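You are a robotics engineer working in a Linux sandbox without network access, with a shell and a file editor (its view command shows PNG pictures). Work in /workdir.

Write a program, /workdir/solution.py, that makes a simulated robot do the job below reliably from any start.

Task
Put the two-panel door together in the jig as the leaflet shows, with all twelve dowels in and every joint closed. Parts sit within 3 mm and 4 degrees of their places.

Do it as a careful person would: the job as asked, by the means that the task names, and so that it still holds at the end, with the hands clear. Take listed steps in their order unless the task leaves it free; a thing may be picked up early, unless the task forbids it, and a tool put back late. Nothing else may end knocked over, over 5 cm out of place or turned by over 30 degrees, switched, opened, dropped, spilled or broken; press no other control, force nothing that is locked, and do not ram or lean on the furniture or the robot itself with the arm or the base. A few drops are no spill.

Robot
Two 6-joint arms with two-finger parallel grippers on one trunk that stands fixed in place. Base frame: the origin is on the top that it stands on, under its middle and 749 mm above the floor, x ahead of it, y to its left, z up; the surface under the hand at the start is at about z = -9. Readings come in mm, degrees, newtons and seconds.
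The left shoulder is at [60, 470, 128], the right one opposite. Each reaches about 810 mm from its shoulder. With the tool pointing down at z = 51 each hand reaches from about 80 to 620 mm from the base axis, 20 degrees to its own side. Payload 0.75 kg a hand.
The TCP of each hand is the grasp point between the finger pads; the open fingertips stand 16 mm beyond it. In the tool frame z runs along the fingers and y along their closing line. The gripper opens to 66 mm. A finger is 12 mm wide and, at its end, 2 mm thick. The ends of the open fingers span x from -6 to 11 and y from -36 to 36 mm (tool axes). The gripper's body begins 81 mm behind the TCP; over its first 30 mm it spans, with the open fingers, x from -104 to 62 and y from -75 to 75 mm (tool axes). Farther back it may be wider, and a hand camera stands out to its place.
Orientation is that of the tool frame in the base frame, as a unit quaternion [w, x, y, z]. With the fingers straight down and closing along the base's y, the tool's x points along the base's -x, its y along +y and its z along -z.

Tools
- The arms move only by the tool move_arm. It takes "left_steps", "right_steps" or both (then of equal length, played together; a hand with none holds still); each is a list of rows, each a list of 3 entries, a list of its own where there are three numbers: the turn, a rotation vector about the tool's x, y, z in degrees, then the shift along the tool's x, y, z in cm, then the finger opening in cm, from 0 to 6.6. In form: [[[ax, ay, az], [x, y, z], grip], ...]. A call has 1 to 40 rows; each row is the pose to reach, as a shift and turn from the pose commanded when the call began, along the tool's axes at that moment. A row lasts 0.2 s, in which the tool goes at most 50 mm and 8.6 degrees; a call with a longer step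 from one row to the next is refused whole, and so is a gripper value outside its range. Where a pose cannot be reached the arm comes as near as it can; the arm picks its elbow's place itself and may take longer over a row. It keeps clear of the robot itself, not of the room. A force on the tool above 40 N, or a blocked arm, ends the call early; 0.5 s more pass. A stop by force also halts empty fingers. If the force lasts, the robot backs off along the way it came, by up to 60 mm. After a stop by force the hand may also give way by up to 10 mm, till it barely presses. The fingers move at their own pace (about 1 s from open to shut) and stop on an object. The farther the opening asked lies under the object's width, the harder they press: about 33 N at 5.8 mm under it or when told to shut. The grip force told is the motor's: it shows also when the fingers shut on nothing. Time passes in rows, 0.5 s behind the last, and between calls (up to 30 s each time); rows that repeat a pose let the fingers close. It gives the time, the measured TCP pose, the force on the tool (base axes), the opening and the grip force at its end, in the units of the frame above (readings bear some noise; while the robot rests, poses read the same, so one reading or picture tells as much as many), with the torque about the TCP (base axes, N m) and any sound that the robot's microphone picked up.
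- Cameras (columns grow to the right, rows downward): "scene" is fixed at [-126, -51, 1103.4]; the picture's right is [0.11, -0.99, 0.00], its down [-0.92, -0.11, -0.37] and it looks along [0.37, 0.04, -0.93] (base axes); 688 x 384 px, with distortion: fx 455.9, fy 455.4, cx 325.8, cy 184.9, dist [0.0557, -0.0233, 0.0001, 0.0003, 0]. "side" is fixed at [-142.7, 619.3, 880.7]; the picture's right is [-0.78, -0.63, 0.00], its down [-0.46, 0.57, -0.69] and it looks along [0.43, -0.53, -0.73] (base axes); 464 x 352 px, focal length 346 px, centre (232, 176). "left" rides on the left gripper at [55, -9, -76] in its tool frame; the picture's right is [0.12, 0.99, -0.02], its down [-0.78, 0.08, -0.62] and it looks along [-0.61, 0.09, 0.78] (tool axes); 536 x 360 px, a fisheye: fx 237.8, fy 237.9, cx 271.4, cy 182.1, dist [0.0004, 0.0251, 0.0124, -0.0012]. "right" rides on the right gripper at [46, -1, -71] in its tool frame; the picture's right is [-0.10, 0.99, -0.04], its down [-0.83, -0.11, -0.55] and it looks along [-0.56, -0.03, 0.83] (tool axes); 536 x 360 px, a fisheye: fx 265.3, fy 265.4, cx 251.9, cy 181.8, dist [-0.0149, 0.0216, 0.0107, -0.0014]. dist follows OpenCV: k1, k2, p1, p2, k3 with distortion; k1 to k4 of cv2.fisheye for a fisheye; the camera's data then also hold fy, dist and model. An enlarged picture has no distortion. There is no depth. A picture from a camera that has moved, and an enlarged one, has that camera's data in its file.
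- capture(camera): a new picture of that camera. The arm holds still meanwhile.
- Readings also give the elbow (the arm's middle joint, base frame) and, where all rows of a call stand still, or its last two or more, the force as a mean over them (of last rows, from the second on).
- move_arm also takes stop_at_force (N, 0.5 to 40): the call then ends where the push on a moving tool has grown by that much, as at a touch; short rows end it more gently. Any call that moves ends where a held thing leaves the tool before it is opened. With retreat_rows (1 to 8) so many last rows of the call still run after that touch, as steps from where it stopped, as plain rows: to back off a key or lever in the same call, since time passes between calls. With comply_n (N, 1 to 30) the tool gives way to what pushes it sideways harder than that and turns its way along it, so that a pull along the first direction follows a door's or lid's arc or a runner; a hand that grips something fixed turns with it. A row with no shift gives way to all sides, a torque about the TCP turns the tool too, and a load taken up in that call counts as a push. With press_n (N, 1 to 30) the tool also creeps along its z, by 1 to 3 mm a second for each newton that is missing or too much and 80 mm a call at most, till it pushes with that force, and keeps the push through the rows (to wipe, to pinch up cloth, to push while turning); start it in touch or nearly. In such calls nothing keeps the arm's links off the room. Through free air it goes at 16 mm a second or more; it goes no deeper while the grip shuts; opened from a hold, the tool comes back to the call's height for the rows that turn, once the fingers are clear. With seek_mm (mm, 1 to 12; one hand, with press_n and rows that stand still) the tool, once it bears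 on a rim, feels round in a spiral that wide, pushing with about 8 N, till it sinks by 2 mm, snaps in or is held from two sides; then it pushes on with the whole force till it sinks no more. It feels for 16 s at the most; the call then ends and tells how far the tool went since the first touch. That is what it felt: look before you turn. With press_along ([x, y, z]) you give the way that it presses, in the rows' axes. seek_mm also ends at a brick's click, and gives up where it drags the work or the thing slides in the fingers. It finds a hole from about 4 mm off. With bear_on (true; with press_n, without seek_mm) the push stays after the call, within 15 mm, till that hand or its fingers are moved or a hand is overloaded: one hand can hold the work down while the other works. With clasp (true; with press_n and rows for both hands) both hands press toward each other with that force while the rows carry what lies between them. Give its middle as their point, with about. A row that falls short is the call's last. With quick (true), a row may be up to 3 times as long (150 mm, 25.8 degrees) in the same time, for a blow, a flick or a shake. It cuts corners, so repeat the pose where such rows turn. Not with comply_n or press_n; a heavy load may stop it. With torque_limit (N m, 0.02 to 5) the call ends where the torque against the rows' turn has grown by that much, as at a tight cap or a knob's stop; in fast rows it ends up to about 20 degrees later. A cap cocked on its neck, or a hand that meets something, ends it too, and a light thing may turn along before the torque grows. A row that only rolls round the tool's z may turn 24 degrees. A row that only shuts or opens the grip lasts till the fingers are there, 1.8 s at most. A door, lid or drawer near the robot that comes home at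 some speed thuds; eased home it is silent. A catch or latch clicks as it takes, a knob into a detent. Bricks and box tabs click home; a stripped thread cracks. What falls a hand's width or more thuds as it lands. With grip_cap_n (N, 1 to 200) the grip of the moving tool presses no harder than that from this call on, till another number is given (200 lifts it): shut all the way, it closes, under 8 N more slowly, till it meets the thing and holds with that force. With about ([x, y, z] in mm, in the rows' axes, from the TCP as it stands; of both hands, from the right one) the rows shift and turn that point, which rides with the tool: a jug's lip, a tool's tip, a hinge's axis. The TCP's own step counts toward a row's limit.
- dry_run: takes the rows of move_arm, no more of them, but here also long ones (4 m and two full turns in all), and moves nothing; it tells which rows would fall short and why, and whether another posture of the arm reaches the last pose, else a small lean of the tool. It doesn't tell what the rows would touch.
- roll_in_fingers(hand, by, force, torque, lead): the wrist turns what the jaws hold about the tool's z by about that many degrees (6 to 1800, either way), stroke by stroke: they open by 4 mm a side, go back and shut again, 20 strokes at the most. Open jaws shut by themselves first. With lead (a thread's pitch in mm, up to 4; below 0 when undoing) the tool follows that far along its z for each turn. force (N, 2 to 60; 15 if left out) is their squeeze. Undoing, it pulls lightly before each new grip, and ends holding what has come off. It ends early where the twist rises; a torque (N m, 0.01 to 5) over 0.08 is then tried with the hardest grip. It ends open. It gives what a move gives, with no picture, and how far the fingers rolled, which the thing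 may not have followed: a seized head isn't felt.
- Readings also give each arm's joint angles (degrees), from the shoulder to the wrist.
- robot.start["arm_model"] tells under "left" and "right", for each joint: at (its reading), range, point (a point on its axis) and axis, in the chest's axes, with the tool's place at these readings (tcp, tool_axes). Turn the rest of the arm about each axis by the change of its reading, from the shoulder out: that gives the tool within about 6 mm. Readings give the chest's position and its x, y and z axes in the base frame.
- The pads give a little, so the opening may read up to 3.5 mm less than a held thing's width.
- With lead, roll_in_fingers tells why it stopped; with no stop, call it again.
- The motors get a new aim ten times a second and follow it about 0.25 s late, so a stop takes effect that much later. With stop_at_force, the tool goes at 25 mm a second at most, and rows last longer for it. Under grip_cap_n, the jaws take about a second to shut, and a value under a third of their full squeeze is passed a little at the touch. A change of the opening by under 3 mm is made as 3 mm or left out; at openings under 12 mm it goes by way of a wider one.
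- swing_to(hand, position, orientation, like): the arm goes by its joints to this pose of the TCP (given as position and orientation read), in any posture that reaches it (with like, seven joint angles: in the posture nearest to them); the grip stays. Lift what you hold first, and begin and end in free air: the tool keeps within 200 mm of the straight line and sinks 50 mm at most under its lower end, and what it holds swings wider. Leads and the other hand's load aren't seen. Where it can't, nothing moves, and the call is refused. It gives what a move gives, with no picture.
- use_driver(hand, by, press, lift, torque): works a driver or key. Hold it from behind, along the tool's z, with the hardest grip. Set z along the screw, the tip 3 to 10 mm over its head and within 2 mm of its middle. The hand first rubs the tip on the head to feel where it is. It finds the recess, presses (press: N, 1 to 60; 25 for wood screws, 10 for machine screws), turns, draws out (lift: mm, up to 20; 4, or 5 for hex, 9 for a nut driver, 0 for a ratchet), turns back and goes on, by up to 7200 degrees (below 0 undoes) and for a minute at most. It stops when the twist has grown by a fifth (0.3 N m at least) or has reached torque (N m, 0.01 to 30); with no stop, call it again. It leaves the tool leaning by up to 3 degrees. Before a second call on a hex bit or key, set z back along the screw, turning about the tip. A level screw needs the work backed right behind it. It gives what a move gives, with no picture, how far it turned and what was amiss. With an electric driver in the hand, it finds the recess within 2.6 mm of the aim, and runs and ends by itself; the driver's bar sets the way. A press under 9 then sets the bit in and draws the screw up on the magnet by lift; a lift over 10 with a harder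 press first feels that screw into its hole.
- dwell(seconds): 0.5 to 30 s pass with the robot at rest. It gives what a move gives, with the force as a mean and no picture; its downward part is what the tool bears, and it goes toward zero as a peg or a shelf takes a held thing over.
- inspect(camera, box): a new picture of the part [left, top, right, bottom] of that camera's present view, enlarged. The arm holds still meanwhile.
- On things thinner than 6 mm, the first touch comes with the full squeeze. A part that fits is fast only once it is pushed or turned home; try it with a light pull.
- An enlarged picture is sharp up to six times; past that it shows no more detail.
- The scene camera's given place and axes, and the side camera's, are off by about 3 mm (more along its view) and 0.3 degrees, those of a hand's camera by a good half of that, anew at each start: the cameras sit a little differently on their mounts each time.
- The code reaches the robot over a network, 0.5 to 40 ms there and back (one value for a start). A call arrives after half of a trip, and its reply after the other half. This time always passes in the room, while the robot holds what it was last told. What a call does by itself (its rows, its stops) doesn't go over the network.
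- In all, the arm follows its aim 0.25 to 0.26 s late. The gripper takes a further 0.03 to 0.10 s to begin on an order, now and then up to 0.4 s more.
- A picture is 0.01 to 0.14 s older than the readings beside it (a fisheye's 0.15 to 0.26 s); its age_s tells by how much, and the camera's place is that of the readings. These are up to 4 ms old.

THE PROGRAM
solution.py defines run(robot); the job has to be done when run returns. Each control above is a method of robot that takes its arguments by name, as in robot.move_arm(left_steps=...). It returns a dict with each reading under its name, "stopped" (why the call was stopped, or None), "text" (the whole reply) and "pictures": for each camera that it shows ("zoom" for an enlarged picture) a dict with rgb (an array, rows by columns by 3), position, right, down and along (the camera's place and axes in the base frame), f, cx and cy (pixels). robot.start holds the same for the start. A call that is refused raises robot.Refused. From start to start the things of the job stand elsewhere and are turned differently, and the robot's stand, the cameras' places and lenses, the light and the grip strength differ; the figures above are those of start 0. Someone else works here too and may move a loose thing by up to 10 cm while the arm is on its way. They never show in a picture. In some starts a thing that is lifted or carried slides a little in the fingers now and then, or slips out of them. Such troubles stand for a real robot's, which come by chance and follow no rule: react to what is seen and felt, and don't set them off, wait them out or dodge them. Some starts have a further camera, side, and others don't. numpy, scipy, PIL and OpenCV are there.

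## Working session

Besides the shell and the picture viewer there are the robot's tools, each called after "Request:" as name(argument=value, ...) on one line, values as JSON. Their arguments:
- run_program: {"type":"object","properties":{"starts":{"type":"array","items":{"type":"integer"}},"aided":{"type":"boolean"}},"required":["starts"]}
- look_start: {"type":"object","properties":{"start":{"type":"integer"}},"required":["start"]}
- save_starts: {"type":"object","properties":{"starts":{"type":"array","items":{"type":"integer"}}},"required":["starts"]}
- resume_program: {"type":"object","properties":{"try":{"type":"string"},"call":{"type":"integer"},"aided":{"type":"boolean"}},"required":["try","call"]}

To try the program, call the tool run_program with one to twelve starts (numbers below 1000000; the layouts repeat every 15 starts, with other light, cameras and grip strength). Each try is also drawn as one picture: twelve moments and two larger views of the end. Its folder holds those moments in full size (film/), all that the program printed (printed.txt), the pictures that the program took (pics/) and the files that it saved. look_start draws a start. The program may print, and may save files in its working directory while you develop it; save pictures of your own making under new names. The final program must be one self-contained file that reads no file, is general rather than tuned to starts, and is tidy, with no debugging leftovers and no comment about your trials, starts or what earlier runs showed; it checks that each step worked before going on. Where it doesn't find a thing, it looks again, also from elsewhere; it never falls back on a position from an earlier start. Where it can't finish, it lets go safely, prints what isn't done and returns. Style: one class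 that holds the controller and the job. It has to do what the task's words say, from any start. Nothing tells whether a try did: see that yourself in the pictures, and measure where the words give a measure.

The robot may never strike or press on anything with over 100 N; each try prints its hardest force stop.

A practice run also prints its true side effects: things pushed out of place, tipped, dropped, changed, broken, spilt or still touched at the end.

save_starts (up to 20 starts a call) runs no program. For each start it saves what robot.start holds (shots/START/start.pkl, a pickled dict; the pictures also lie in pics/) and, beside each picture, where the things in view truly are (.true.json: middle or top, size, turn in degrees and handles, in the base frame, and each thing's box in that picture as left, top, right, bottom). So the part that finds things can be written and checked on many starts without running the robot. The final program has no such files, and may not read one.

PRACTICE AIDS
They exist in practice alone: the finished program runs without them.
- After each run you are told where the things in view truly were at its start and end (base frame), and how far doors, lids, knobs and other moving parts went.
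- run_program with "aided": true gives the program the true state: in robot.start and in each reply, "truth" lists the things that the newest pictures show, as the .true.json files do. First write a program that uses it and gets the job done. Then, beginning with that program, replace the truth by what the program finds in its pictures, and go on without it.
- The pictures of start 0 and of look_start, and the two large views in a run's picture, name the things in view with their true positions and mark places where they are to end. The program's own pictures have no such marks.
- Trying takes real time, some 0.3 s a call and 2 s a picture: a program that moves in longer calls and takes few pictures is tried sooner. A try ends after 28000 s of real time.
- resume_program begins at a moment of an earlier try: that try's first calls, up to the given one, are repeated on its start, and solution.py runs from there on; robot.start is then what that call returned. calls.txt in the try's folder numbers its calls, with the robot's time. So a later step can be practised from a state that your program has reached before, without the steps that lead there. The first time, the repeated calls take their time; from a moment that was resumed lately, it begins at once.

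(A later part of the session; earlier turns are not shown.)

```bash
cd /workdir && cat src/c_vision.py src/d_survey.py
```

```text
# ---------------------------------------------------------------- fitting outlines to pictures

def camera_pose(picture):
    axes = np.c_[picture["right"], picture["down"], picture["along"]]
    return pose(Rotation.from_matrix(axes).as_matrix(), picture["position"])


def make_view(picture, chain, things, screens=()):
    """A picture with its camera's chain of poses, the (shape, chain) pairs in it and what else hides them."""
    image = cv2.GaussianBlur(np.asarray(picture["rgb"], np.float32), (0, 0), 0.7)
    image *= 110.0 / max(np.percentile(image[::6, ::6].mean(axis=2), 70), 25.0)
    grain = np.median(np.linalg.norm(image[::4, 2::4] - image[::4, :-2:4], axis=2))
    return Rec(image=image, f=picture["f"], centre=np.array([picture["cx"], picture["cy"]]) - 0.5, chain=list(chain),
               things=list(things), screens=list(screens), floor=max(2.0, 0.6 * grain), nearness=None)


def project(view, points):
    local = apply(inv(chained(view.chain)), points)
    depth = np.maximum(local[..., 2:], 1e-3)
    return local[..., :2] / depth * view.f + view.centre, local[..., 2]


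def colours(view, pixels):
    flat = np.asarray(pixels, np.float32).reshape(len(pixels), -1, 2)
    got = cv2.remap(view.image, flat[..., 0], flat[..., 1], cv2.INTER_LINEAR, borderMode=cv2.BORDER_REPLICATE)
    return got.reshape(np.shape(pixels)[:-1] + (3,))


def in_frame(view, pixels, depth, border=4):
    size = np.array(view.image.shape[1::-1])
    return (depth > 15) & (pixels > border).all(axis=-1) & (pixels < size - 1 - border).all(axis=-1)


def blocked(eye, points, bodies):
    """Which points a convex solid of the (shape, chain) pairs hides from the eye."""
    out = np.zeros(len(points), bool)
    if not len(points):
        return out
    for shape, chain in bodies:
        back = inv(chained(chain))
        start = apply(back, eye)
        rays = apply(back, points) - start
        lengths = np.linalg.norm(rays, axis=1)
        for solid in shape.solids:
            along = np.clip(rays @ (solid.middle - start) / lengths ** 2, 0, 1)
            close = np.linalg.norm(start + rays * along[:, None] - solid.middle, axis=1) < solid.radius
            which = np.flatnonzero(close & ~out)
            if not len(which):
                continue
            rate = rays[which] @ solid.planes[:, :3].T
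            rate[np.abs(rate) < 1e-9] = 1e-9
            at = -(solid.planes[:, :3] @ start + solid.planes[:, 3] + 0.15) / rate
            enter = np.where(rate < 0, at, 0).max(axis=1).clip(0)
            leave = np.where(rate > 0, at, 1).min(axis=1).clip(max=1)
            out[which] = leave > enter
    return out


def seen(view, points):
    pixels, depth = project(view, points)
    return in_frame(view, pixels, depth) & ~blocked(chained(view.chain)[:3, 3], points, view.things + view.screens)


def outline(view, shape, chain, pitch):
    """Points of a shape's edges that show in a view, with their directions, in the shape's frame."""
    frame = chained(chain)
    eye = chained(view.chain)[:3, 3]
    local_eye = apply(inv(frame), eye)
    sight = unit(local_eye - shape.edges[:, 0])
    fronts = np.einsum("nj,nkj->nk", sight, shape.edges[:, 2:])
    facing = fronts.prod(axis=1) < 0 if shape.blunt else fronts.max(axis=1) > 0.1
    points, ways, lines = [shape.edges[facing, 0]], [shape.edges[facing, 1]], [shape.lines[facing]]
    for number, rod in enumerate(shape.rods):
        rod_points, rod_ways, rod_lines = rod_outline(rod, local_eye)
        points.append(rod_points)
        ways.append(rod_ways)
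        lines.append(rod_lines + 1000 + 20 * number)
    points, ways, lines = np.concatenate(points), np.concatenate(ways), np.concatenate(lines)
    pixels, depth = project(view, apply(frame, points))
    keep = np.flatnonzero(in_frame(view, pixels, depth))
    cells = (pixels[keep] // pitch).astype(np.int64)
    keep = keep[np.unique((lines[keep] * 1000 + cells[:, 0]) * 1000 + cells[:, 1], return_index=True)[1]]
    keep = keep[~blocked(eye, apply(frame, points[keep]), view.things + view.screens)]
    return Rec(view=view, shape=shape, chain=chain, points=points[keep], ways=ways[keep], lines=lines[keep])


def locate(trace):
    frame = chained(trace.chain)
    trace.world = apply(frame, trace.points)
    trace.pixels, trace.depth = project(trace.view, trace.world)


def pixel_jacobian(trace, nodes):
    """How a trace's pixels move with a twist of each node: points x 2 x (6 a node)."""
    view = trace.view
    axes = chained(view.chain)[:3, :3]
    flat = (trace.pixels - view.centre) / view.f
    by_world = (axes.T[None, :2] - flat[:, :, None] * axes.T[None, 2:]) * (view.f / trace.depth)[:, None, None]
    out = np.zeros((len(flat), 2, 6 * len(nodes)))
    for sign, chain in ((1, trace.chain), (-1, view.chain)):
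        frame = np.eye(4)
        for link in chain:
            frame = frame @ link.T
            for k, free in enumerate(nodes):
                if free is link:
                    by_shift = sign * by_world @ frame[:3, :3]
                    out[:, :, 6 * k:6 * k + 3] += by_shift
                    out[:, :, 6 * k + 3:6 * k + 6] += np.cross(apply(inv(frame), trace.world)[:, None], by_shift)
    return out


def traces_of(views, nodes, pitch, only=None):
    traces = []
    for view in views:
        for shape, chain in view.things:
            moves = any(sum(link is free for link in chain + view.chain) == 1 for free in nodes) or not nodes
            if not moves or (only is not None and not any(chain[-1] is link for link in only)):
                continue
            trace = outline(view, shape, chain, pitch)
            if len(trace.points):
                locate(trace)
                ahead = project(view, apply(chained(chain), trace.points + 0.2 * trace.ways))[0]
                trace.along = unit(ahead - trace.pixels)
                trace.normal = trace.along[:, ::-1] * [1, -1]
                traces.append(trace)
    return traces


def find_edges(trace, reach):
    """Looks across each outline point for up to four steps in colour."""
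    steps = np.arange(-int(reach) - 2, int(reach) + 3)
    spots = (trace.pixels[:, None, None] + trace.normal[:, None, None] * steps[None, :, None, None]
             + trace.along[:, None, None] * np.array([-1.3, 0, 1.3])[None, None, :, None])
    profile = colours(trace.view, spots).mean(axis=2)
    slope = np.linalg.norm(profile[:, 2:] - profile[:, :-2], axis=2) / 2
    before, here, after = slope[:, :-2], slope[:, 1:-1], slope[:, 2:]
    peaks = np.where((here > before) & (here >= after) & (here > trace.view.floor), here, 0)
    offsets = steps[2:-2] + 0.5 * (before - after) / np.minimum(before - 2 * here + after, -1e-6)
    best = np.argsort(-peaks, axis=1)[:, :4]
    strength = np.take_along_axis(peaks, best, axis=1)
    trace.trust = strength ** 2 / (strength ** 2 + (3 * trace.view.floor) ** 2)
    offsets = np.where(strength > 0, np.take_along_axis(offsets, best, axis=1), 0)
    trace.found = (trace.pixels * trace.normal).sum(axis=1)[:, None] + offsets


def match_edges(trace, width):
    """Gives each outline point its likeliest edge, the distance to it and a weight."""
    gaps = trace.found - (trace.pixels * trace.normal).sum(axis=1)[:, None]
    weights = trace.trust / (1 + (gaps / width) ** 2) ** 2
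    pick = weights.argmax(axis=1)[:, None]
    trace.gap = np.take_along_axis(gaps, pick, axis=1)[:, 0]
    trace.weight = np.take_along_axis(weights, pick, axis=1)[:, 0]


def fit(views, free, reaches=(8, 4, 2), only=None, shared=None):
    """Moves nodes till the outlines lie on the pictures' edges.

    free lists (node, spread[, expected pose]). Each column of shared is a further source of error that twists all
    nodes together; its size is given back as "sources".
    """
    nodes = [entry[0] for entry in free]
    means = [entry[2] if len(entry) > 2 else entry[0].T.copy() for entry in free]
    size = 6 * len(nodes)
    shared = np.zeros((size, 0)) if shared is None else shared
    own = block_diag(*[np.diag(entry[1]) if np.ndim(entry[1]) == 1 else entry[1] for entry in free])
    prior = np.linalg.inv(own @ own.T + shared @ shared.T + 1e-10 * np.eye(size))

    def strayed():
        return np.concatenate([twist_between(mean, link.T) for link, mean in zip(nodes, means)])

    traces, info = [], prior
    for reach in reaches:
        traces = traces_of(views, nodes, 8, only)
        for trace in traces:
            find_edges(trace, reach)
            trace.rows = np.einsum("ni,nij->nj", trace.normal, pixel_jacobian(trace, nodes))
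            counts = np.unique(trace.lines, return_inverse=True, return_counts=True)
            trace.share = 1 / (0.35 ** 2 + 0.2 ** 2 * counts[2][counts[1]])
        for width in np.maximum(np.array([0.8, 0.6, 0.45, 0.35]) * reach, 1.0):
            info, pull = prior.copy(), -prior @ strayed()
            for trace in traces:
                locate(trace)
                match_edges(trace, width)
                weighted = trace.rows.T * (trace.weight * trace.share / max(width / 1.5, 1) ** 2)
                info += weighted @ trace.rows
                pull += weighted @ trace.gap
            for link, step in zip(nodes, np.linalg.solve(info, pull).reshape(-1, 6)):
                link.T = twisted(link.T, step)
    for trace in traces:
        locate(trace)
        match_edges(trace, 1.5)
    return Rec(traces=traces, doubt=np.linalg.inv(info), sources=shared.T @ prior @ strayed())


def support(traces, link=None):
    """The share of outline points that lie on an edge, and their number."""
    hits = [(np.abs(t.gap) < 1.3) & (t.weight > 0.05) for t in traces if link is None or t.chain[-1] is link]
    hits = np.concatenate(hits) if hits else np.zeros(0)
    return hits.sum() / max(len(hits), 1), int(hits.sum())


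def agreement(views, link):
    """The share of a thing's outline that lies within a third of a millimetre of an edge; short lines count more."""
    hits, total = 0.0, 0.5
    for trace in traces_of(views, [], 8, [link]):
        find_edges(trace, 5)
        match_edges(trace, 2.5)
        _, line_of, counts = np.unique(trace.lines, return_inverse=True, return_counts=True)
        weights = counts[line_of] ** -0.5
        hits += weights @ ((np.abs(trace.gap) < np.maximum(1.4, trace.view.f / trace.depth / 3)) & (trace.weight > 0.02))
        total += weights.sum()
    return hits / total


def edge_nearness(view):
    """For eight directions, each pixel's distance to the next edge that runs that way."""
    if view.nearness is None:
        smooth = cv2.GaussianBlur(view.image, (0, 0), 0.8)
        gx, gy = (cv2.Sobel(smooth, cv2.CV_32F, a, 1 - a) / 8 for a in (1, 0))
        xx, yy, xy = (gx * gx).sum(axis=2), (gy * gy).sum(axis=2), (gx * gy).sum(axis=2)
        angle = 0.5 * np.arctan2(2 * xy, xx - yy)
        size = np.sqrt(xx + yy) * 16
        edges = cv2.Canny((size * np.cos(angle)).astype(np.int16), (size * np.sin(angle)).astype(np.int16),
                          24 * view.floor, 56 * view.floor, L2gradient=True) > 0
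        view.nearness = np.stack([
            cv2.distanceTransform(np.uint8(~(edges & (np.abs(np.sin(angle - k * np.pi / 8)) < 0.36))), cv2.DIST_L2, 3)
            for k in range(8)])
    return view.nearness


def search(views, link, twists, width, only=None):
    """Tries many twists of one node and keeps the one whose outlines lie nearest to edges."""
    scores = np.zeros(len(twists))
    twists = np.asarray(twists, np.float32)
    for trace in traces_of(views, [link], 14, only):
        nearness = edge_nearness(trace.view)
        bins = np.round(np.arctan2(trace.normal[:, 1], trace.normal[:, 0]) / (np.pi / 8)).astype(int) % 8
        rates = pixel_jacobian(trace, [link]).astype(np.float32)
        for k, (pixel, rate) in enumerate(zip(trace.pixels.astype(np.float32), rates)):
            u, v = (pixel[:, None] + 0.5 + rate @ twists.T).astype(int)
            inside = (u >= 0) & (v >= 0) & (u < nearness.shape[2]) & (v < nearness.shape[1])
            scores += np.where(inside, 1 / (1 + (nearness[bins[k], v * inside, u * inside] / width) ** 2), 0.25)
    if scores.any():
        link.T = twisted(link.T, twists[scores.argmax()].astype(float))


def twist_grid(spans, mm, angle):
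    """All twists within the spans in steps of mm and angle, the small ones first."""
    steps = np.r_[np.ones(3) * mm, np.ones(3) * angle]
    grid = np.array(list(itertools.product(*[np.arange(-count, count + 1) for count in np.round(spans / steps)])))
    return grid[np.argsort((grid ** 2).sum(axis=1))] * steps


# ---------------------------------------------------------------- finding things on the table

def find_slabs(view, height, size, region, yaws, count, pale):
    """Rectangles that are warmer in colour than the table, as (score, x, y, yaw) of their long side.

    region is (x from, x to, y from, y to); pale weighs lightness in, for bare wood.
    """
    cell = 2.0
    middle = np.array([region[0] + region[1], region[2] + region[3]]) / 2
    half = int((np.hypot(region[1] - region[0], region[3] - region[2]) / 2 + size[0] / 2 + 20) / cell)
    grid = np.stack(np.meshgrid(*[np.arange(-half, half + 1) * cell] * 2), axis=-1) + middle
    pixels = project(view, np.dstack([grid, np.full(grid.shape[:2], height)]))[0]
    red, green, blue = np.log(colours(view, pixels) + 12).transpose(2, 0, 1)
    warmth = (red - blue) * (1 - pale / 2) + pale * green
    found = []
    for yaw in yaws:
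        upright = cv2.getRotationMatrix2D((half, half), yaw / DEG, 1)
        turned = cv2.warpAffine(warmth, upright, warmth.shape, borderMode=cv2.BORDER_REPLICATE)
        for factor in (0.97, 1.0, 1.03):
            long, wide = (int(round(side * factor / 2 / cell)) for side in size)
            strip, cap = cv2.blur(turned, (long | 1, 3)), cv2.blur(turned, (3, 2 * wide - 3))
            sides = [np.roll(strip, (-s * (wide - 2), e * (long // 2)), (0, 1))
                     - np.roll(strip, (-s * (wide + 2), e * (long // 2)), (0, 1)) for s in (-1, 1) for e in (-1, 1)]
            sides += [np.roll(cap, -s * (long - 3), 1) - np.roll(cap, -s * (long + 3), 1) for s in (-1, 1)]
            score = np.sqrt(np.clip(sides, 0, 1)).mean(axis=0) ** 2
            peaks = np.argwhere((score == cv2.dilate(score, np.ones((15, 15)))) & (score > 0.1))
            places = (peaks[:, ::-1] - half) * cell @ rz(yaw)[:2, :2].T + middle
            found += [(score[tuple(peak)], x, y, yaw) for peak, (x, y) in zip(peaks, places)
                      if region[0] <= x <= region[1] and region[2] <= y <= region[3]]
    kept = []
    for slab in sorted(found, reverse=True):
        apart = [np.abs(rz(-other[3])[:2, :2] @ (np.array(slab[1:3]) - other[1:3])) / size for other in kept]
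        if len(kept) < count and all(gap.max() > 0.85 for gap in apart):
            kept.append(slab)
    return kept


def find_leaflet(view, height):
    """The middle of the white sheet's foot edge, the way in which it leans back, and its width; or None."""
    grid = np.stack(np.meshgrid(np.arange(400, 800, 3.0), np.arange(-150, 650, 3.0)), axis=-1)
    pixels, depth = project(view, np.dstack([grid, np.full(grid.shape[:2], height)]))
    pale = colours(view, pixels).min(axis=2) * in_frame(view, pixels, depth, 0)
    mask = cv2.morphologyEx(np.uint8(pale > 0.8 * np.percentile(pale, 96)), cv2.MORPH_OPEN, np.ones((3, 3)))
    outlines = cv2.findContours(mask, cv2.RETR_EXTERNAL, cv2.CHAIN_APPROX_SIMPLE)[0]
    if not outlines:
        return None
    hull = cv2.approxPolyDP(cv2.convexHull(max(outlines, key=cv2.contourArea)), 2, True)[:, 0]
    corners = grid[hull[:, 1], hull[:, 0]]
    start, end = max(zip(corners, np.roll(corners, 1, axis=0)), key=lambda side: side[1][1] - side[0][1])
    return np.r_[(start + end) / 2, height], np.arctan2(start[0] - end[0], end[1] - start[1]), np.linalg.norm(end - start)


def resting_spread(frame, level, height, tilt, yaw):
    """A spread in a thing's own axes that tells level directions from the upright one."""
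    up = frame[2, :3] ** 2
    return spread(level + (height - level) * up, tilt + (yaw - tilt) * up)


def groove_evidence(views, part, shape, side):
    """How strongly the middle of a long narrow face differs from its lips, and how well that face was seen."""
    long = int(shape.half.argmax())
    along, outward = np.eye(3)[long], np.eye(3)[2 - long] * side
    stations = np.r_[np.linspace(-0.75, -0.15, 15), np.linspace(0.15, 0.75, 15)]
    middles = (stations[:, None] * along + outward) * shape.half
    points = apply(part.T, middles[:, None] + np.linspace(-0.72, 0.72, 13)[:, None] * EY * shape.half)
    marks, weights = [0.0], [1e-6]
    for view in views:
        pixels = project(view, points)[0]
        widths = np.linalg.norm(pixels[:, -1] - pixels[:, 0], axis=1)
        ahead = unit(project(view, points[:, 0] + part.T[:3, long])[0] - pixels[:, 0])
        widths *= np.sqrt(np.clip(1 - (unit(pixels[:, -1] - pixels[:, 0]) * ahead).sum(axis=1) ** 2, 0, 1))
        shown = seen(view, points[:, 0]) & seen(view, points[:, -1]) & (widths > 5)
        if shown.any():
            light = np.log(colours(view, pixels[shown]).mean(axis=2) + 5)
            rims = np.minimum(np.maximum.accumulate(light, axis=1), np.maximum.accumulate(light[:, ::-1], axis=1)[:, ::-1])
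            ridges = np.maximum(np.minimum.accumulate(light, axis=1), np.minimum.accumulate(light[:, ::-1], axis=1)[:, ::-1])
            marks += list(np.maximum(rims - light, light - ridges).max(axis=1))
            weights += list(np.minimum(widths[shown], 14) - 5)
    return np.average(marks, weights=weights), sum(weights)
```

```bash
cd /workdir && cat src/e_arm.py src/e_grasps.py
```

```text
# ---------------------------------------------------------------- the arms

UPPER_ARM, FOREARM, HAND = 305.94, 300.0, 199.75
KINK = np.arctan2(60, 300)
LIMITS = np.array([[-110, 110], [-75, 68], [24, 165], [-168, 168], [14, 120], [-170, 170]]) * DEG
LEVERS = np.array([500, 500, 400, 200, 250, 150.0])
STIFFNESS = np.array([43, 265, 227, 78, 37, 10.4]) * 1000
DEAD_BAND = np.array([0.27, 0.62, 0.33, 0.17, 0.12, 0.22]) * DEG
EXTRA_LAG = np.array([0.06, 0, 0.005, 0.012, 0.095, 0.04])
FINGERTIP = np.array([3.0, 0, 16.0])
PAD = np.array([3.0, 0, 11.0])
WIDE_OPEN = 66.0


def links(arm, q):
    """The poses of upper arm, forearm and tool, and each joint's axis with a point on it."""
    waist, shoulder = arm.base[:3, :3] @ rz(q[0]), arm.base[:3, 3]
    upper = pose(waist @ ry(q[1] + KINK), shoulder)
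    fore = pose(waist @ ry(q[1] + q[2]), shoulder + upper[:3, 2] * UPPER_ARM)
    wrist = fore[:3, 3] + fore[:3, 2] * FOREARM
    rolled = fore[:3, :3] @ rz(q[3])
    hand = rolled @ ry(q[4]) @ rz(q[5])
    return Rec(upper=upper, fore=fore, tool=pose(hand, wrist + hand[:, 2] * HAND),
               points=np.array([shoulder, shoulder, fore[:3, 3], wrist, wrist, wrist]),
               axes=np.array([waist[:, 2], waist[:, 1], waist[:, 1], fore[:3, 2], rolled[:, 1], hand[:, 2]]))


def jacobian(chain, point):
    """How a point that rides with the tool shifts and turns with each joint, in base axes."""
    return np.r_[np.cross(chain.axes, point - chain.points).T, chain.axes.T]


def joints_for(arm, tool, slack=0.0):
    """The joint angles for a tool pose with the elbow up and the wrist bent down, or None."""
    tool = inv(arm.base) @ tool
    wrist = tool[:3, 3] - tool[:3, 2] * HAND
    cosine = (wrist @ wrist - UPPER_ARM ** 2 - FOREARM ** 2) / (2 * UPPER_ARM * FOREARM)
    if abs(cosine) > 1:
        return None
    waist, bend = np.arctan2(wrist[1], wrist[0]), np.arccos(cosine)
    lean = (np.arctan2(np.hypot(*wrist[:2]), wrist[2])
            - np.arctan2(FOREARM * np.sin(bend), UPPER_ARM + FOREARM * cosine))
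    rest = (rz(waist) @ ry(lean + bend)).T @ tool[:3, :3]
    q = np.array([waist, lean - KINK, bend + KINK, np.arctan2(rest[1, 2], rest[0, 2]),
                  np.arccos(np.clip(rest[2, 2], -1, 1)), np.arctan2(rest[2, 1], -rest[2, 0])])
    return q if ((q > LIMITS[:, 0] - slack) & (q < LIMITS[:, 1] + slack)).all() else None


def strain(q):
    """Grows as joints come near the ends of their range."""
    room = np.minimum(q - LIMITS[:, 0], LIMITS[:, 1] - q)
    return float((np.clip(1 - room / (np.array([10, 10, 25, 25, 20, 15]) * DEG), 0, None) ** 2).sum())


def sag(chain):
    """How far each joint gives way under the arm's own weight."""
    torque = np.zeros(6)
    for moment, count in ((chain.upper[:3, :3] @ [750, 0, 5650], 2), (chain.fore[:3, 2] * 1750, 3),
                          (chain.tool[:3, 2] * 420, 6)):
        torque[:count] += chain.axes[:count] @ np.cross(EZ, moment)
    return torque / STIFFNESS


def read_pose(reply, name):
    w, x, y, z = reply[name + "_orientation"]
    return pose(Rotation.from_quat([x, y, z, w]).as_matrix(), reply[name + "_position"])


def read_joints(arm, reply):
    """The joint readings, sharpened by the reading of the tool's pose."""
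    q = np.array(reply[arm.name + "_joint angles"])[[0, 1, 3, 4, 5, 6]] * DEG * arm.signs
    chain, tool = links(arm.nominal, q), read_pose(reply, arm.name)
    weights = 1 / spread(0.04, 0.035)
    rows = np.r_[jacobian(chain, tool[:3, 3]) * weights[:, None], np.eye(6) / (0.03 * DEG)]
    return q + np.linalg.lstsq(rows, np.r_[offset_between(chain.tool, tool) * weights, np.zeros(6)], rcond=None)[0]


def make_arm(name, start):
    side = 1 if name == "left" else -1
    arm = Rec(name=name, side=side, signs=np.array([-side, 1, 1, -side, 1, -side]),
              shoulder=np.round(np.array(start["arm_model"][name]["point"][1]) + start["chest position"]),
              offsets=np.zeros(6), mount=np.zeros(6), heading=np.zeros(6), bias=np.zeros(6),
              grip=WIDE_OPEN, held=None, aim=None, tool=None)
    arm.base = arm.footing = shift(*arm.shoulder)
    arm.nominal = Rec(base=arm.base)
    arm.lens = {key: value for key, value in start["pictures"][name].items() if key != "rgb"}
    arm.lens["size"] = np.array(start["pictures"][name]["rgb"].shape[1::-1])
    arm.camera = inv(read_pose(start, name)) @ camera_pose(arm.lens)
    return arm


# ---------------------------------------------------------------- keeping clear

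def skin(body, pitch):
    """Points all over a solid with eight corners."""
    cube = body.corners.reshape(2, 2, 2, 3)
    counts = [int(np.linalg.norm(np.diff(cube, axis=axis), axis=-1).max() / pitch) + 2 for axis in range(3)]
    grid = np.array(list(itertools.product(*[np.linspace(0, 1, count) for count in counts])))
    grid = grid[((grid == 0) | (grid == 1)).any(axis=1)]
    shares = np.stack([1 - grid, grid], axis=2)
    return np.einsum("ni,nj,nk,ijkc->nc", shares[:, 0], shares[:, 1], shares[:, 2], cube)


@functools.lru_cache(maxsize=None)
def hand_shape(gap, camera):
    """The fingers and the gripper's body, with points on them and the room that each point needs."""
    sections = [(16.5, -2.5, 8.5, 0, 2.5), (8, -5, 11.5, 0, 8), (-2, -9, 15, 0, 14), (-15, -15, 19, 1, 20),
                (-42, -28, 29, 4, 29), (-72, -22, 24, 6, 29)]
    fingers = [solid([(x, side * (gap / 2 + y), z) for z, *cut in pair for x in cut[:2] for y in cut[2:]])
               for side in (-1, 1) for pair in zip(sections, sections[1:])]
    body = [block((-22, -75, -97), (24, 75, -70)), block((-42, -24, -135), (30, 24, -85)),
            block((-75, -20, -136), (-42, 20, -110)), block((-114, -26, -138), (-72, 26, -96)),
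            block(np.array(camera) + (-7, -9, -22), np.array(camera) + (17, 9, -1)),
            block((-33, -33, -220), (33, 33, -135))]
    shape = make_shape(fingers + body)
    skins = [skin(piece, min(9 - piece.middle[2] / 6, 24)) for piece in shape.solids]
    shape.points = np.concatenate(skins)
    shape.pads = np.repeat([0] * len(fingers) + [6] * len(body), [len(points) for points in skins])
    shape.fingers = make_shape(fingers + body[:1])
    return shape


def hand_of(arm, gap):
    return hand_shape(int(round(gap)), tuple(arm.camera[:3, 3].round()))


UPPER_SHAPE = make_shape([block((-75, -40, 40), (25, 40, 330))])
FORE_SHAPE = make_shape([block((-30, -52, -25), (30, 52, 70)), block((-28, -28, 70), (28, 28, 262))])
UPPER_POINTS = skin(UPPER_SHAPE.solids[0], 60)
FORE_POINTS = np.concatenate([skin(body, 30) for body in FORE_SHAPE.solids])


def arm_bodies(arm, q, gap):
    chain = links(arm, q)
    return [(UPPER_SHAPE, chain.upper), (FORE_SHAPE, chain.fore), (hand_of(arm, gap), chain.tool)]


def boxed(bodies):
    """The boxes round the solids of (shape, pose) pairs."""
    backs = [shift(*-piece.middle) @ back for back, shape in ((inv(frame), shape) for shape, frame in bodies)
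             for piece in shape.solids]
    halves = [piece.half for shape, _ in bodies for piece in shape.solids]
    return Rec(backs=np.array(backs, np.float32)[:, :3].transpose(1, 0, 2).reshape(-1, 4),
               halves=np.array(halves, np.float32).T.reshape(-1, 1))


def distances(points, boxes):
    """About how far each point is from the nearest box; below zero inside."""
    local = boxes.backs @ np.c_[points, np.ones(len(points))].astype(np.float32).T
    np.abs(local, out=local)
    local -= boxes.halves
    return local.reshape(3, -1, len(points)).max(axis=0).min(axis=0)


def clearance(arm, q, gap, boxes, load=None):
    """The least distance of an arm, and of the points that it carries, from the boxes and from itself."""
    chain, hand = links(arm, q), hand_of(arm, gap)
    ahead, pads = hand.points, hand.pads
    if load is not None:
        ahead, pads = np.r_[ahead, load], np.r_[pads, np.zeros(len(load))]
    points = apply(chain.tool, ahead)
    limbs = np.r_[apply(chain.fore, FORE_POINTS), apply(chain.upper, UPPER_POINTS[UPPER_POINTS[:, 2] > 200])]
    itself = boxed([(UPPER_SHAPE, chain.upper), (FORE_SHAPE, chain.fore)])
    return min((distances(np.r_[points, limbs], boxes) - np.r_[pads, np.full(len(limbs), 5)]).min(),
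               distances(points[ahead[:, 2] > -134], itself).min() + 10)


def reach_of(start, end):
    return float(np.linalg.norm((end - start) * LEVERS))


def find_path(start, goal, room, rng, wanted):
    """Joint waypoints from start to goal that keep room(q) at wanted, but for near their ends; or None."""
    ends = [(start, room(start) - 2), (goal, room(goal) - 2)]

    def advance(here, there):
        length, gone, last = max(reach_of(here, there), 1e-6), 0.0, here
        while True:
            q = here + (there - here) * min(gone / length, 1)
            spare = room(q) - min([wanted] + [least + 0.06 * reach_of(q, end) for end, least in ends])
            if spare < 0 or gone >= length:
                return (last, False) if spare < 0 else (there, True)
            gone, last = gone + max(7.0, 0.7 * spare), q

    if advance(start, goal)[1]:
        return [start, goal]
    trees = [[[start]], [[goal]]]
    for attempt in range(500):
        scatter = rng.normal(size=6) * (60 + attempt) / LEVERS - np.array([0, 0.2, 0, 0, 0, 0])
        target, branches = np.clip(start + (goal - start) * rng.uniform(-0.1, 1.1) + scatter, *LIMITS.T), {}
        for side in (attempt % 2, 1 - attempt % 2):
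            branch = min(trees[side], key=lambda known: reach_of(known[-1], target))
            target, arrived = advance(branch[-1], target)
            branches[side] = branch + [target]
            if reach_of(branch[-1], target) > 10:
                trees[side].append(branches[side])
        if arrived:
            path = branches[0] + branches[1][-2::-1]
            for _ in range(12):
                i, j = sorted(rng.choice(len(path) - 1, 2, replace=False))
                cut = [path[n] + (path[n + 1] - path[n]) * rng.uniform() for n in (i, j)]
                if advance(*cut)[1]:
                    path = path[:i + 1] + cut + path[j + 1:]
            return path
    return None


def paced(arm, path, step):
    """Joint angles along a path, one for each row, that ease in and out; step is a row's most in mm."""
    fine = np.concatenate([np.linspace(a, b, int(reach_of(a, b) / 15) + 2)[1:] for a, b in zip(path, path[1:])])
    fine = np.r_[[path[0]], fine]
    tools = [links(arm, q).tool for q in fine]
    twists = np.array([twist_between(a, b) for a, b in zip(tools, tools[1:])])
    costs = np.max([np.linalg.norm(twists[:, :3], axis=1), np.linalg.norm(twists[:, 3:], axis=1) * 330,
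                    np.abs(np.diff(fine, axis=0)).max(axis=1) * 280], axis=0)
    marks = np.r_[0, np.cumsum(costs + 1e-9)]
    count = 2
    while True:
        speeds = np.minimum(np.minimum(np.arange(count) + 1, count - np.arange(count) - 0.4) / 3, 1)
        if speeds.sum() * step >= marks[-1]:
            stations = np.cumsum(speeds) / speeds.sum() * marks[-1]
            return list(np.array([np.interp(stations, marks, column) for column in fine.T]).T)
        count += 1


# ---------------------------------------------------------------- ways to hold the parts

HALF_TURNS = [pose(turn(axis * np.pi)) for axis in (0 * EX, EX, EY, EZ)]
SYMMETRIES = dict(stile=HALF_TURNS[::3], rail=HALF_TURNS[:2], twin=HALF_TURNS, panel=HALF_TURNS,
                  dowel=[flip @ pose(rz(k * np.pi / 6)) for flip in HALF_TURNS[:2] for k in range(12)])

# Closing axis, axis of the face that the fingers come over, places along it, most tilt, depth, cost.
RAIL_FANS = [(0, 1, (0, 30, 55, 75), 60, 11.3, 0.3), (1, 2, (0,), 60, 26, 0.0), (1, 2, (0,), 30, 45, 0.0),
             (1, 0, (0, 40), 15, 24, 0.3)]
FANS = dict(stile=[(2, 1, (0, 30, 60, 90), 30, 11.3, 0.3), (2, 1, (0, 45, 130, 180), 45, 9, 1.0), (1, 2, (0, 30, 60), 30, 25, 0.0)],
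            rail=RAIL_FANS, twin=RAIL_FANS,
            panel=[(1, 2, (0, 25), 60, depth, 0.0) for depth in (26, 42, 58)] + [(1, 0, (0, 40), 30, 45, 0.3)],
            dowel=[(1, 2, (0,), 45, 13.5, 0.0), (1, 0, (10,), 0, 5.6, 1.0)])
LIFTABLE = 5.0


def grasp_fan(kind, half, k):
    """Poses of the tool in a part's frame, one of each set that the part's symmetry makes alike."""
    found = {}
    for closing, facing, places, most, depth, cost in FANS[kind]:
        along = np.eye(3)[3 - closing - facing]
        for flip, side, way, place, tilt in itertools.product(*[(1, -1)] * 3, places, np.arange(-most, most + 1, 15) * DEG):
            across, outward = np.eye(3)[closing] * flip, np.eye(3)[facing] * side
            axes = np.c_[np.cross(outward, across), across, -outward] @ ry(tilt)
            tip = outward * (half[facing] - depth * k + 5.5 * abs(np.sin(tilt))) + along * way * place * k
            pad = tip + along * (along @ axes[:, 2]) * 4
            tool = pose(axes, pad - axes @ FINGERTIP)
            key = min(tuple(((twin @ tool).ravel() + 0.00123).round(1)) for twin in SYMMETRIES[kind])
            price = cost + 0.7 * tilt ** 2 + pad @ pad * (WEIGHTS[kind] / 60) ** 2
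            found.setdefault(key, Rec(T=tool, width=2 * half[closing], cost=price))
    return list(found.values())


def opened(width):
    """How far the fingers stand open before and after they hold something this wide."""
    return min(width * 1.1 + 11, WIDE_OPEN)


def hands_apart(arm, grasp, partner, other_grasp):
    """The room between two hands that hold the same part, also as either of them draws back."""
    hands = [(hand_of(a, opened(g.width)), g.T) for a, g in ((arm, grasp), (partner, other_grasp))]
    least = np.inf
    for (hand, frame), obstacle in (hands, hands[::-1]):
        boxes = boxed([obstacle])
        for back in (0, 30):
            least = min(least, (distances(apply(frame @ shift(z=-back), hand.points), boxes) - 2 * hand.pads).min())
            if least < 0:
                return least
    return least


def meeting_poses(left_tool, right_tool):
    """Poses of a part between the arms at which each wrist is on its own side; the tools are in the part's frame."""
    wrists = [apply(tool, -HAND * EZ) for tool in (left_tool, right_tool)]
    middle = (left_tool[:3, 3] + right_tool[:3, 3]) / 2
    across = unit(wrists[0] - wrists[1])
    ahead = unit(np.cross(across, wrists[0] - middle + 5 * left_tool[:3, 0]))
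    back = inv(pose(np.c_[ahead, across, np.cross(ahead, across)], middle))
    return [pose(ry(swing), (x, 0, z)) @ back for swing in np.arange(12) * np.pi / 6
            for x in (230, 300) for z in (220, 300, 380)]
```

```bash
cd /workdir && cat src/f_job.py
```

```text
# ---------------------------------------------------------------- the job

# Joint angles of the right arm in degrees; the left arm takes their mirror image.
PARKED = (8, -45, 90, 0, 100, 0)
STOCKTAKING = [(84, 0, 121, -40, 54, 120), (56, 42, 49, 6, 106, 144), (50, -16, 114, 41, 51, 69),
               (56, 47, 42, 22, 80, 46), (85, -6, 125, -67, 44, -61), (80, 21, 86, -41, 87, -78),
               (48, 35, 68, 38, 63, -124)]
STANDOFF = 45.0
HOVER = 14.0
ASIDE = 105.0


class DoorBuilder:
    """Drives both arms, keeps track of the parts and builds the door. A step that fails raises RuntimeError."""

    def __init__(self, robot):
        self.robot = robot
        self.rng = np.random.default_rng(1)
        self.arms = [make_arm(name, robot.start) for name in ("left", "right")]
        self.left, self.right = self.arms
        self.overhead = {key: value for key, value in robot.start["pictures"]["scene"].items() if key != "rgb"}
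        self.overhead["size"] = np.array(robot.start["pictures"]["scene"]["rgb"].shape[1::-1])
        self.scene = node(camera_pose(self.overhead))
        self.scale, self.shapes = 1.0, kit_shapes(1.0)
        self.table, self.parts, self.room, self.steps = -5.0, [], [], []
        self.jig = self.tray = self.door = None
        self.read(robot.start)
        self.furnish(0.0, [(plain_shape((150, 170, 100)), shift(430, -370, 95))])

    # ------------------------------------------------------------ what is where

    def other(self, arm):
        return self.right if arm is self.left else self.left

    def add(self, kind, frame):
        self.parts.append(Rec(kind=kind, T=np.array(frame), holder=None, seat=None))
        return self.parts[-1]

    def loose(self, *kinds):
        return [part for part in self.parts if part.kind in kinds and not part.seat]

    def chain_of(self, part, tools=None):
        """A part's pose is given in the hand that holds it, in the door once it is placed, else in the base frame."""
        if part.holder:
            return [tools[part.holder.name] if tools else part.holder.tool, part]
        return [self.door, part.seat.sway, part] if part.seat else [part]

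    def where(self, part):
        return chained(self.chain_of(part))

    def furnish(self, yaw, extras):
        """Lists what the arms must keep off: table, camera pole, their own feet and the wall beside the right foot."""
        wall = pose(rz(yaw), self.right.shoulder) @ shift(0, -102 - 100 * abs(np.sin(yaw)) - 200, 0)
        self.room = [(plain_shape((900, 900, 50)), shift(300, 0, self.table - 50)),
                     (plain_shape((30, 30, 900)), shift()), (plain_shape((50, 50, 40)), shift()),
                     (plain_shape((130, 130, 100)), shift(0, 0, 820)),
                     (plain_shape((900, 200, 900)), wall), (plain_shape((900, 200, 900)), shift(300, 860, 0)),
                     (plain_shape((200, 900, 900)), shift(890, 0, 0))] + extras
        for arm in self.arms:
            self.room += [(plain_shape((150, 102, 14)), shift(*arm.shoulder * [0, 1, 0] + [12, 0, 6])),
                          (plain_shape((72, 72, 80)), shift(*arm.shoulder * [1, 1, 0] + [0, 0, 70]))]

    def obstacles(self, arm, skip=(), extra=(), alone=False):
        """The boxes that an arm must keep off; with alone, those of the other arm and its load are left out."""
        bodies = [(self.shapes[part.kind], self.where(part)) for part in self.parts
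                  if part.holder is not arm and not (alone and part.holder) and not any(part is s for s in skip)]
        if not alone:
            bodies += arm_bodies(self.other(arm), self.other(arm).q, self.other(arm).gap)
        return boxed(self.room + bodies + list(extra))

    def load_points(self, part, in_hand):
        return apply(in_hand, skin(self.shapes[part.kind].solids[0], 18))

    # ------------------------------------------------------------ moving

    def read(self, reply):
        for arm in self.arms:
            arm.read = read_joints(arm, reply)
            arm.gap = reply[arm.name + "_finger_gap"]
            arm.force = np.array(reply.get(arm.name + "_mean force", reply[arm.name + "_ft_force"]))
        self.apply_offsets()

    def apply_offsets(self):
        for arm in self.arms:
            arm.q = arm.read + arm.offsets
            tool = links(arm, arm.q).tool
            if arm.tool is None or np.abs(twist_between(arm.tool.T, tool) / spread(0.12, 0.07)).max() > 1:
                arm.tool = node(tool)

    def anchor(self, arm, rise=0.0):
        """Gives the arm a pose in base coordinates, so that the pose which later rows build on is known."""
        chain = links(arm, arm.read)
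        arm.aim = joints_for(arm, shift(z=rise) @ chain.tool, 0.3)
        arm.aim = (arm.read if arm.aim is None else arm.aim) - sag(chain)
        tool = links(arm, arm.aim).tool
        like = np.insert(arm.aim * arm.signs / DEG, 2, 0).tolist()
        self.read(self.robot.swing_to(hand=arm.name, position=tool[:3, 3].tolist(), like=like,
                                      orientation=np.roll(Rotation.from_matrix(tool[:3, :3]).as_quat(), 1).tolist()))

    def aims(self, arm, path, forces=0.0):
        """What to ask of the soft joints so that they follow a path against weight and friction and exert forces."""
        out, before = [], arm.q
        point, weight = (arm.held.T[:3, 3], WEIGHTS[arm.held.kind]) if arm.held else (FINGERTIP, 0.0)
        for q, after, force in zip(path, list(path[1:]) + [path[-1]], np.zeros((len(path), 3)) + forces):
            chain = links(arm, q)
            droop = sag(chain) - (force + weight * EZ) @ jacobian(chain, apply(chain.tool, point))[:3] / STIFFNESS
            arm.heading = np.clip(arm.heading + (q - before) / (0.06 * DEG), -1, 1)
            out.append(q - arm.offsets - droop + arm.bias + arm.heading * DEAD_BAND + EXTRA_LAG * (after - q) / 0.2)
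            before = q
        return out

    def play(self, arm, aims, **options):
        """Sends joint aims as rows. Gives the reason if the robot stopped them early."""
        rows = [arm.aim]
        for aim in aims:
            step = twist_between(links(arm, rows[-1]).tool, links(arm, aim).tool) / spread(42, 7.8)
            rows += list(np.linspace(rows[-1], aim, int(np.linalg.norm(step.reshape(2, 3), axis=1).max()) + 2)[1:])
        for first in range(1, len(rows), 40):
            batch = rows[first:first + 40]
            twists = [twist_between(links(arm, arm.aim).tool, links(arm, aim).tool) for aim in batch]
            steps = [[(twist[3:] / DEG).tolist(), (twist[:3] / 10).tolist(), arm.grip / 10] for twist in twists]
            reply = self.robot.move_arm(**{arm.name + "_steps": steps}, **options)
            self.read(reply)
            arm.aim = arm.read if reply["stopped"] else batch[-1]
            if reply["stopped"]:
                return reply["stopped"]
        return None

    def follow(self, arm, path, step):
        rows = paced(arm, path, step)
        stopped = self.play(arm, self.aims(arm, rows + rows[-1:]))
        if stopped:
            raise RuntimeError(f"the {arm.name} arm was stopped: {stopped}")

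    def route(self, arm, goal, alone=False):
        boxes = self.obstacles(arm, alone=alone)
        load = self.load_points(arm.held, arm.held.T) if arm.held else None
        for wanted in (22, 10):
            path = find_path(arm.q, goal, lambda q: clearance(arm, q, arm.gap, boxes, load), self.rng, wanted)
            if path:
                return path
        raise RuntimeError(f"the {arm.name} arm has no free way")

    def travel(self, arm, goal):
        """Takes an arm to these joint angles round all that is known; the other arm gives way if it must."""
        if reach_of(arm.q, goal) < 4:
            return
        partner, arm.base, arm.bias = self.other(arm), arm.footing, np.zeros(6)
        self.apply_offsets()
        load = self.load_points(arm.held, arm.held.T) if arm.held else None
        if not partner.held and clearance(arm, goal, arm.gap, boxed(arm_bodies(partner, partner.q, partner.gap)), load) < 10:
            self.park(partner)
        self.follow(arm, self.route(arm, goal), 28 if arm.held else 36)

    @staticmethod
    def mirrored(arm, degrees):
        return np.array(degrees) * DEG * arm.signs

    def park(self, arm):
        goal = self.mirrored(arm, PARKED)
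        if reach_of(arm.q, goal) > 30:
            self.follow(arm, self.route(arm, goal), 36)

    # ------------------------------------------------------------ looking

    def zoom(self, camera, lens, pixels, least):
        middle = (pixels.min(axis=0) + pixels.max(axis=0)) / 2
        half = np.maximum(pixels.max(axis=0) - middle, least / 2)
        middle = np.clip(middle, 10, lens["size"] - 10)
        box = np.r_[np.maximum(middle - half, 0), np.minimum(middle + half, lens["size"])]
        return self.robot.inspect(camera=camera, box=[int(edge) for edge in box])["pictures"]["zoom"]

    def staged(self, view):
        view.things = [(self.shapes[part.kind], self.chain_of(part, view.tools)) for part in self.parts]
        return view

    def view_of(self, picture, chain, owner=None):
        screens = []
        for arm in self.arms:
            hand = hand_of(arm, arm.gap)
            screens.append((hand.fingers if arm is owner else hand, [arm.tool]))
            screens += [(shape, [node(frame)]) for shape, frame in arm_bodies(arm, arm.q, arm.gap)[:2]]
        view = make_view(picture, chain, [], screens)
        view.arm, view.tools = owner, {arm.name: arm.tool for arm in self.arms}
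        return self.staged(view)

    def overview(self, points):
        """An enlarged picture of these points from the scene camera."""
        local = apply(inv(self.scene.T), points)
        pixels = local[:, :2] / local[:, 2:] * self.overhead["f"] + [self.overhead["cx"], self.overhead["cy"]]
        return self.view_of(self.zoom("scene", self.overhead, pixels, 64), [self.scene])

    def look(self, arm, points, least=150):
        """An enlarged picture of these points from a hand's camera."""
        local = apply(inv(arm.tool.T @ arm.camera), points)
        angles = np.arctan2(np.linalg.norm(local[:, :2], axis=1), local[:, 2])[:, None]
        pixels = unit(local[:, :2]) * angles * arm.lens["f"] + [arm.lens["cx"], arm.lens["cy"]]
        picture = self.zoom(arm.name, arm.lens, pixels, least)
        lens = inv(links(arm.nominal, arm.read).tool) @ camera_pose(picture)
        mount = twisted(inv(arm.tool.T) @ links(arm, arm.q).tool, arm.mount)
        view = self.view_of(picture, [arm.tool, node(mount @ lens)], arm)
        view.read, view.lens = arm.read, lens
        return view

    def look_ahead(self, arm):
        ahead = [(x, y, 100) for x in (-5, -110) for y in (-95, 95)]
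        return self.look(arm, apply(arm.tool.T, arm.camera[:3, 3] + ahead))

    def viewpoint(self, arm, points, ways, ranges, extra=(), hiding=()):
        """The best joint angles from which a free hand sees the points, or None.

        ways lists (direction toward the camera, cost); the hand keeps off the extra bodies and looks past hiding.
        """
        middle, options = points.mean(axis=0), []
        for (way, cost), (rank, distance) in itertools.product(ways, enumerate(ranges)):
            level = unit(np.cross(way, EZ))
            for roll in np.arange(8) * np.pi / 4:
                axes = np.c_[np.cross(level, -way), level, -way] @ rz(roll) @ ry(13 * DEG)
                q = joints_for(arm, pose(axes, middle + way * distance - axes @ arm.camera[:3, 3]))
                if q is not None:
                    options.append((cost + 0.4 * rank + strain(q) + reach_of(arm.q, q) / 1500, q))
        boxes = self.obstacles(arm, extra=extra)
        partner = self.other(arm)
        bodies = [(self.shapes[part.kind], self.where(part)) for part in self.parts] + list(hiding)
        bodies = [(shape, [node(frame)]) for shape, frame in bodies + arm_bodies(partner, partner.q, partner.gap)]
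        best = (np.inf, None)
        for cost, q in sorted(options, key=lambda option: option[0]):
            if cost > best[0]:
                break
            if clearance(arm, q, arm.gap, boxes) > 16:
                cost += 3 * blocked(apply(links(arm, q).tool, arm.camera[:3, 3]), points, bodies).mean()
                best = min(best, (cost, q), key=lambda option: option[0])
        return best[1]

    def visit(self, arm, points, bearing, rise, ranges, extra=(), least=150):
        """Looks at points with a free hand from about this bearing and height angle (degrees)."""
        ways = [(rz((bearing + a) * DEG) @ ry(-np.clip(rise + b, -5, 85) * DEG) @ EX, (a / 40) ** 2 + (b / 25) ** 2)
                for a in range(-45, 46, 15) for b in (-12, 0, 12, 24)]
        q = self.viewpoint(arm, points, ways, ranges, extra)
        if q is None:
            return []
        self.travel(arm, q)
        return [self.look(arm, points, least)]

    def corners(self, parts, grow=0.0):
        points = np.concatenate([apply(self.where(part), self.shapes[part.kind].solids[0].corners) for part in parts])
        return points + unit(points - points.mean(axis=0)) * grow

    # ------------------------------------------------------------ taking stock

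    def area(self, x_from, x_to, y_from, y_to, height=0.0):
        return np.array(list(itertools.product((x_from, x_to), (y_from, y_to), (self.table, self.table + height))))

    def resize(self, scale, views):
        self.scale, self.shapes = scale, kit_shapes(scale)
        for view in views:
            self.staged(view)

    def find_kit(self):
        """Finds jig, parts and leaflet in pictures of the scene camera."""
        wide = self.overview(self.area(110, 640, -500, 560))
        searches = [("jig", 6, (425, 66), (220, 400, -110, 110), np.arange(76, 105, 1.5), 1, 0),
                    ("stock", 15, (180, 64), (130, 400, -480, -220), np.arange(75, 106, 3), 1, 0),
                    ("plank", 14, (384, 40), (80, 520, -170, 170), np.arange(60, 121, 1.5), 2, 1),
                    ("slat", 19, (173, 40), (180, 450, 150, 560), np.arange(-36, 37, 3), 3, 1)]
        self.parts = []
        for kind, height, size, region, yaws, count, pale in searches:
            slabs = find_slabs(wide, self.table + height, size, region, yaws * DEG, count, pale)
            if len(slabs) < count:
                raise RuntimeError("not all of the kit can be seen")
            for _, x, y, yaw in slabs:
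                lying = rz(yaw + (kind == "slat") * np.pi / 2) @ rx(np.pi / 2)
                self.add(kind, pose(lying, (x, y, self.table + height - 5.5)) if pale else pose(rz(yaw), (x, y, self.table)))
        self.jig, self.tray = self.parts[:2]
        views = [self.overview(self.corners(self.loose(*kinds), 20)) for kinds in (("jig", "plank"), ("slat",))]
        views.append(self.overview(self.area(self.tray.T[0, 3] - 50, 540, *self.tray.T[1, 3] + [-120, 120], 190)))
        trials, guesses = [], [part.T for part in self.parts]
        for scale in np.arange(0.9, 1.07, 0.01):
            self.resize(scale, views)
            for part, guess in zip(self.parts, guesses):
                part.T = guess
                search(views, part, twist_grid(resting_spread(guess, 8, 0, 0, 2), 2.0, 1 * DEG), 2)
            result = fit(views, [(part, resting_spread(part.T, 3, 0, 0, 1)) for part in self.parts], (3, 2))
            trials.append((support(result.traces)[0], scale, [part.T for part in self.parts]))
        _, scale, frames = max(trials, key=lambda trial: trial[0])
        for part, frame in zip(self.parts, frames):
            part.T = frame
        self.resize(scale, views)
        self.find_panels(views[2])
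        leaflet = find_leaflet(wide, self.table)
        if leaflet is None:
            raise RuntimeError("the leaflet cannot be seen")
        foot, yaw, width = leaflet
        self.leaflet = (plain_shape((100, max(width, 450) / 2 + 15, 170)), pose(rz(yaw) @ ry(18 * DEG), foot) @ shift(85, 0, 150))
        self.furnish(np.arctan2(-self.jig.T[0, 0], self.jig.T[1, 0]), [self.leaflet])
        return views

    def find_panels(self, view):
        axes = self.jig.T[:3, :3]
        guess = pose(axes, (self.tray.T[0, 3] + 165, self.tray.T[1, 3], self.table + 100 * self.scale))
        rack = self.add("rack", guess @ shift(z=-100 * self.scale))
        best = (-1.0, None, None)
        for spacing, lean in itertools.product(range(56, 73, 4), (-2 * DEG, 2 * DEG)):
            pair = [node(pose(rx(lean), (0, side * spacing / 2, 100 * self.scale))) for side in (-1, 1)]
            view.things = [(self.shapes["panel"], [rack, link]) for link in pair]
            rack.T = guess @ shift(z=-100 * self.scale)
            search([view], rack, twist_grid(spread([60, 75, 0], 0), 3.0, 1), 3)
            search([view], rack, twist_grid(spread([8, 8, 0], 0), 1.0, 1), 2)
            result = fit([view], [(link, spread([2, 3, 1], [2, 0.2, 0.5])) for link in pair], (4, 3, 2))
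            best = max(best, (support(result.traces)[0], rack.T, pair), key=lambda trial: trial[0])
        rack.T = best[1]
        for link in best[2]:
            self.add("panel", rack.T @ link.T)
        self.staged(view)

    def take_stock(self):
        """Finds the kit, then looks at it with both hands to learn how far their joint readings are off."""
        for arm in self.arms:
            self.anchor(arm, 30)
        for arm in self.arms:
            self.park(arm)
        overviews = self.find_kit()
        views = []
        for arm in self.arms:
            for degrees in STOCKTAKING:
                q = self.mirrored(arm, degrees)
                if clearance(arm, q, arm.gap, self.obstacles(arm)) > 20:
                    self.travel(arm, q)
                    views.append(self.look_ahead(arm))
            self.park(arm)
        for view in views:
            link = node(np.eye(4))
            view.chain.append(link)
            search([view], link, twist_grid(spread(0, [10, 10, 8]), 1, np.array([0.85, 0.85, 2]) * DEG), 4)
            search([view], link, twist_grid(spread(10, [3, 3, 1.5]), [10, 10, 5], np.array([0.75, 0.75, 1.5]) * DEG), 2.5)
            view.support = support(fit([view], [(link, spread(20, 5))], (5, 3, 2)).traces)[0]
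            view.chain[0].T = chained(view.chain) @ inv(view.chain[1].T)
            view.chain.pop()
        self.calibrate(views, overviews, (6, 4, 3), [view for view in views if view.support > 0.55])
        self.calibrate(views, overviews, (6, 4, 3, 2))
        slats = self.corners(self.loose("slat"), 10)
        views += self.visit(self.left, slats, 100, 45, (230, 280))
        views += self.visit(self.left, slats, -100, 45, (230, 280))
        views += self.visit(self.right, self.corners([self.tray], 20), 120, 55, (220, 270))
        views += self.visit(self.right, self.corners(self.loose("panel"), 15), 120, 40, (300, 350))
        for reaches in ((8, 5, 3, 2), (3, 2)):
            self.calibrate(views, overviews, reaches)
        self.table = self.jig.T[2, 3]
        self.furnish(np.arctan2(-self.jig.T[0, 0], self.jig.T[1, 0]), [self.leaflet])
        self.sort_out(views + overviews)
        self.door = node(self.jig.T @ shift(z=JIG_FLOOR * self.scale))
        return views, overviews

    def sort_out(self, views):
        """Tells by their grooves which way round stiles and rails lie and which rail is the twin; lists the dowels."""
        def grooves(part):
            found = [groove_evidence(views, part, self.shapes[part.kind], side) for side in (-1, 1)]
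            return [np.clip(mark - 0.2, -0.2, 0.2) * min(weight / 60, 1) for mark, weight in found]

        twin = max(self.loose("slat"), key=lambda part: min(grooves(part)))
        for part in self.loose("plank", "slat"):
            back, front = grooves(part)
            part.T = part.T @ pose(ry(np.pi * (back > front)))
            part.kind = "stile" if part.kind == "plank" else "twin" if part is twin else "rail"
        self.tray.kind = "tray"
        for seat in dowel_seats(self.scale):
            self.add("dowel", self.tray.T @ shift(*seat))

    def calibrate(self, views, overviews, reaches, trusted=None):
        """Fits joint offsets, camera mounts, the kit's size and all its places to the pictures at once."""
        sizes = np.r_[np.array([0.7, 0.7, 0.7, 2.5, 2.5, 2.5]) * DEG, spread(1.7, 0.17), spread(1.7, 0.35)]
        chains = [links(view.arm, view.read + view.arm.offsets) for view in views]
        free = [(view.chain[0], spread(0.25, 0.06), chain.tool) for view, chain in zip(views, chains)]
        free.append((self.scene, spread([4, 4, 8], 0.35), camera_pose(self.overhead)))
        for part in self.parts:
            if part.kind in ("jig", "stock", "rack"):
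                free.append((part, resting_spread(part.T, 12, 8, 0.01, 2), levelled(part.T)))
            else:
                free.append((part, resting_spread(part.T, 12, 8, 2, 2)))
        shared = np.zeros((len(free), 6, 37))
        for rows, view, chain in zip(shared, views, chains):
            rates = np.kron(np.eye(2), chain.tool[:3, :3].T) @ jacobian(chain, chain.tool[:3, 3])
            first = 18 * (view.arm is self.right)
            rows[:, first:first + 18] = np.c_[rates, np.eye(6), carried(inv(chain.tool) @ view.arm.base)] * sizes
        for rows, view in zip(shared, views + overviews[:1]):
            rows[:3, 36] = -0.015 * view.chain[0].T[:3, :3].T @ chained(view.chain)[:3, 3]
        result = fit((trusted or views) + overviews, free, reaches, shared=shared.reshape(-1, 37))
        for arm, errors in zip(self.arms, result.sources[:36].reshape(2, 18) * sizes):
            arm.offsets, arm.mount = arm.offsets + errors[:6], arm.mount + errors[6:12]
            arm.base = arm.footing = twisted(arm.base, errors[12:])
        growth = 1 + 0.015 * result.sources[36]
        for link in self.parts + [self.scene]:
            link.T = pose(link.T[:3, :3], link.T[:3, 3] * growth)
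        for view in views:
            view.chain[0].T = links(view.arm, view.read + view.arm.offsets).tool
            view.chain[1].T = twisted(np.eye(4), view.arm.mount) @ view.lens
        self.resize(self.scale * growth, views + overviews)
        self.apply_offsets()
        return result
```

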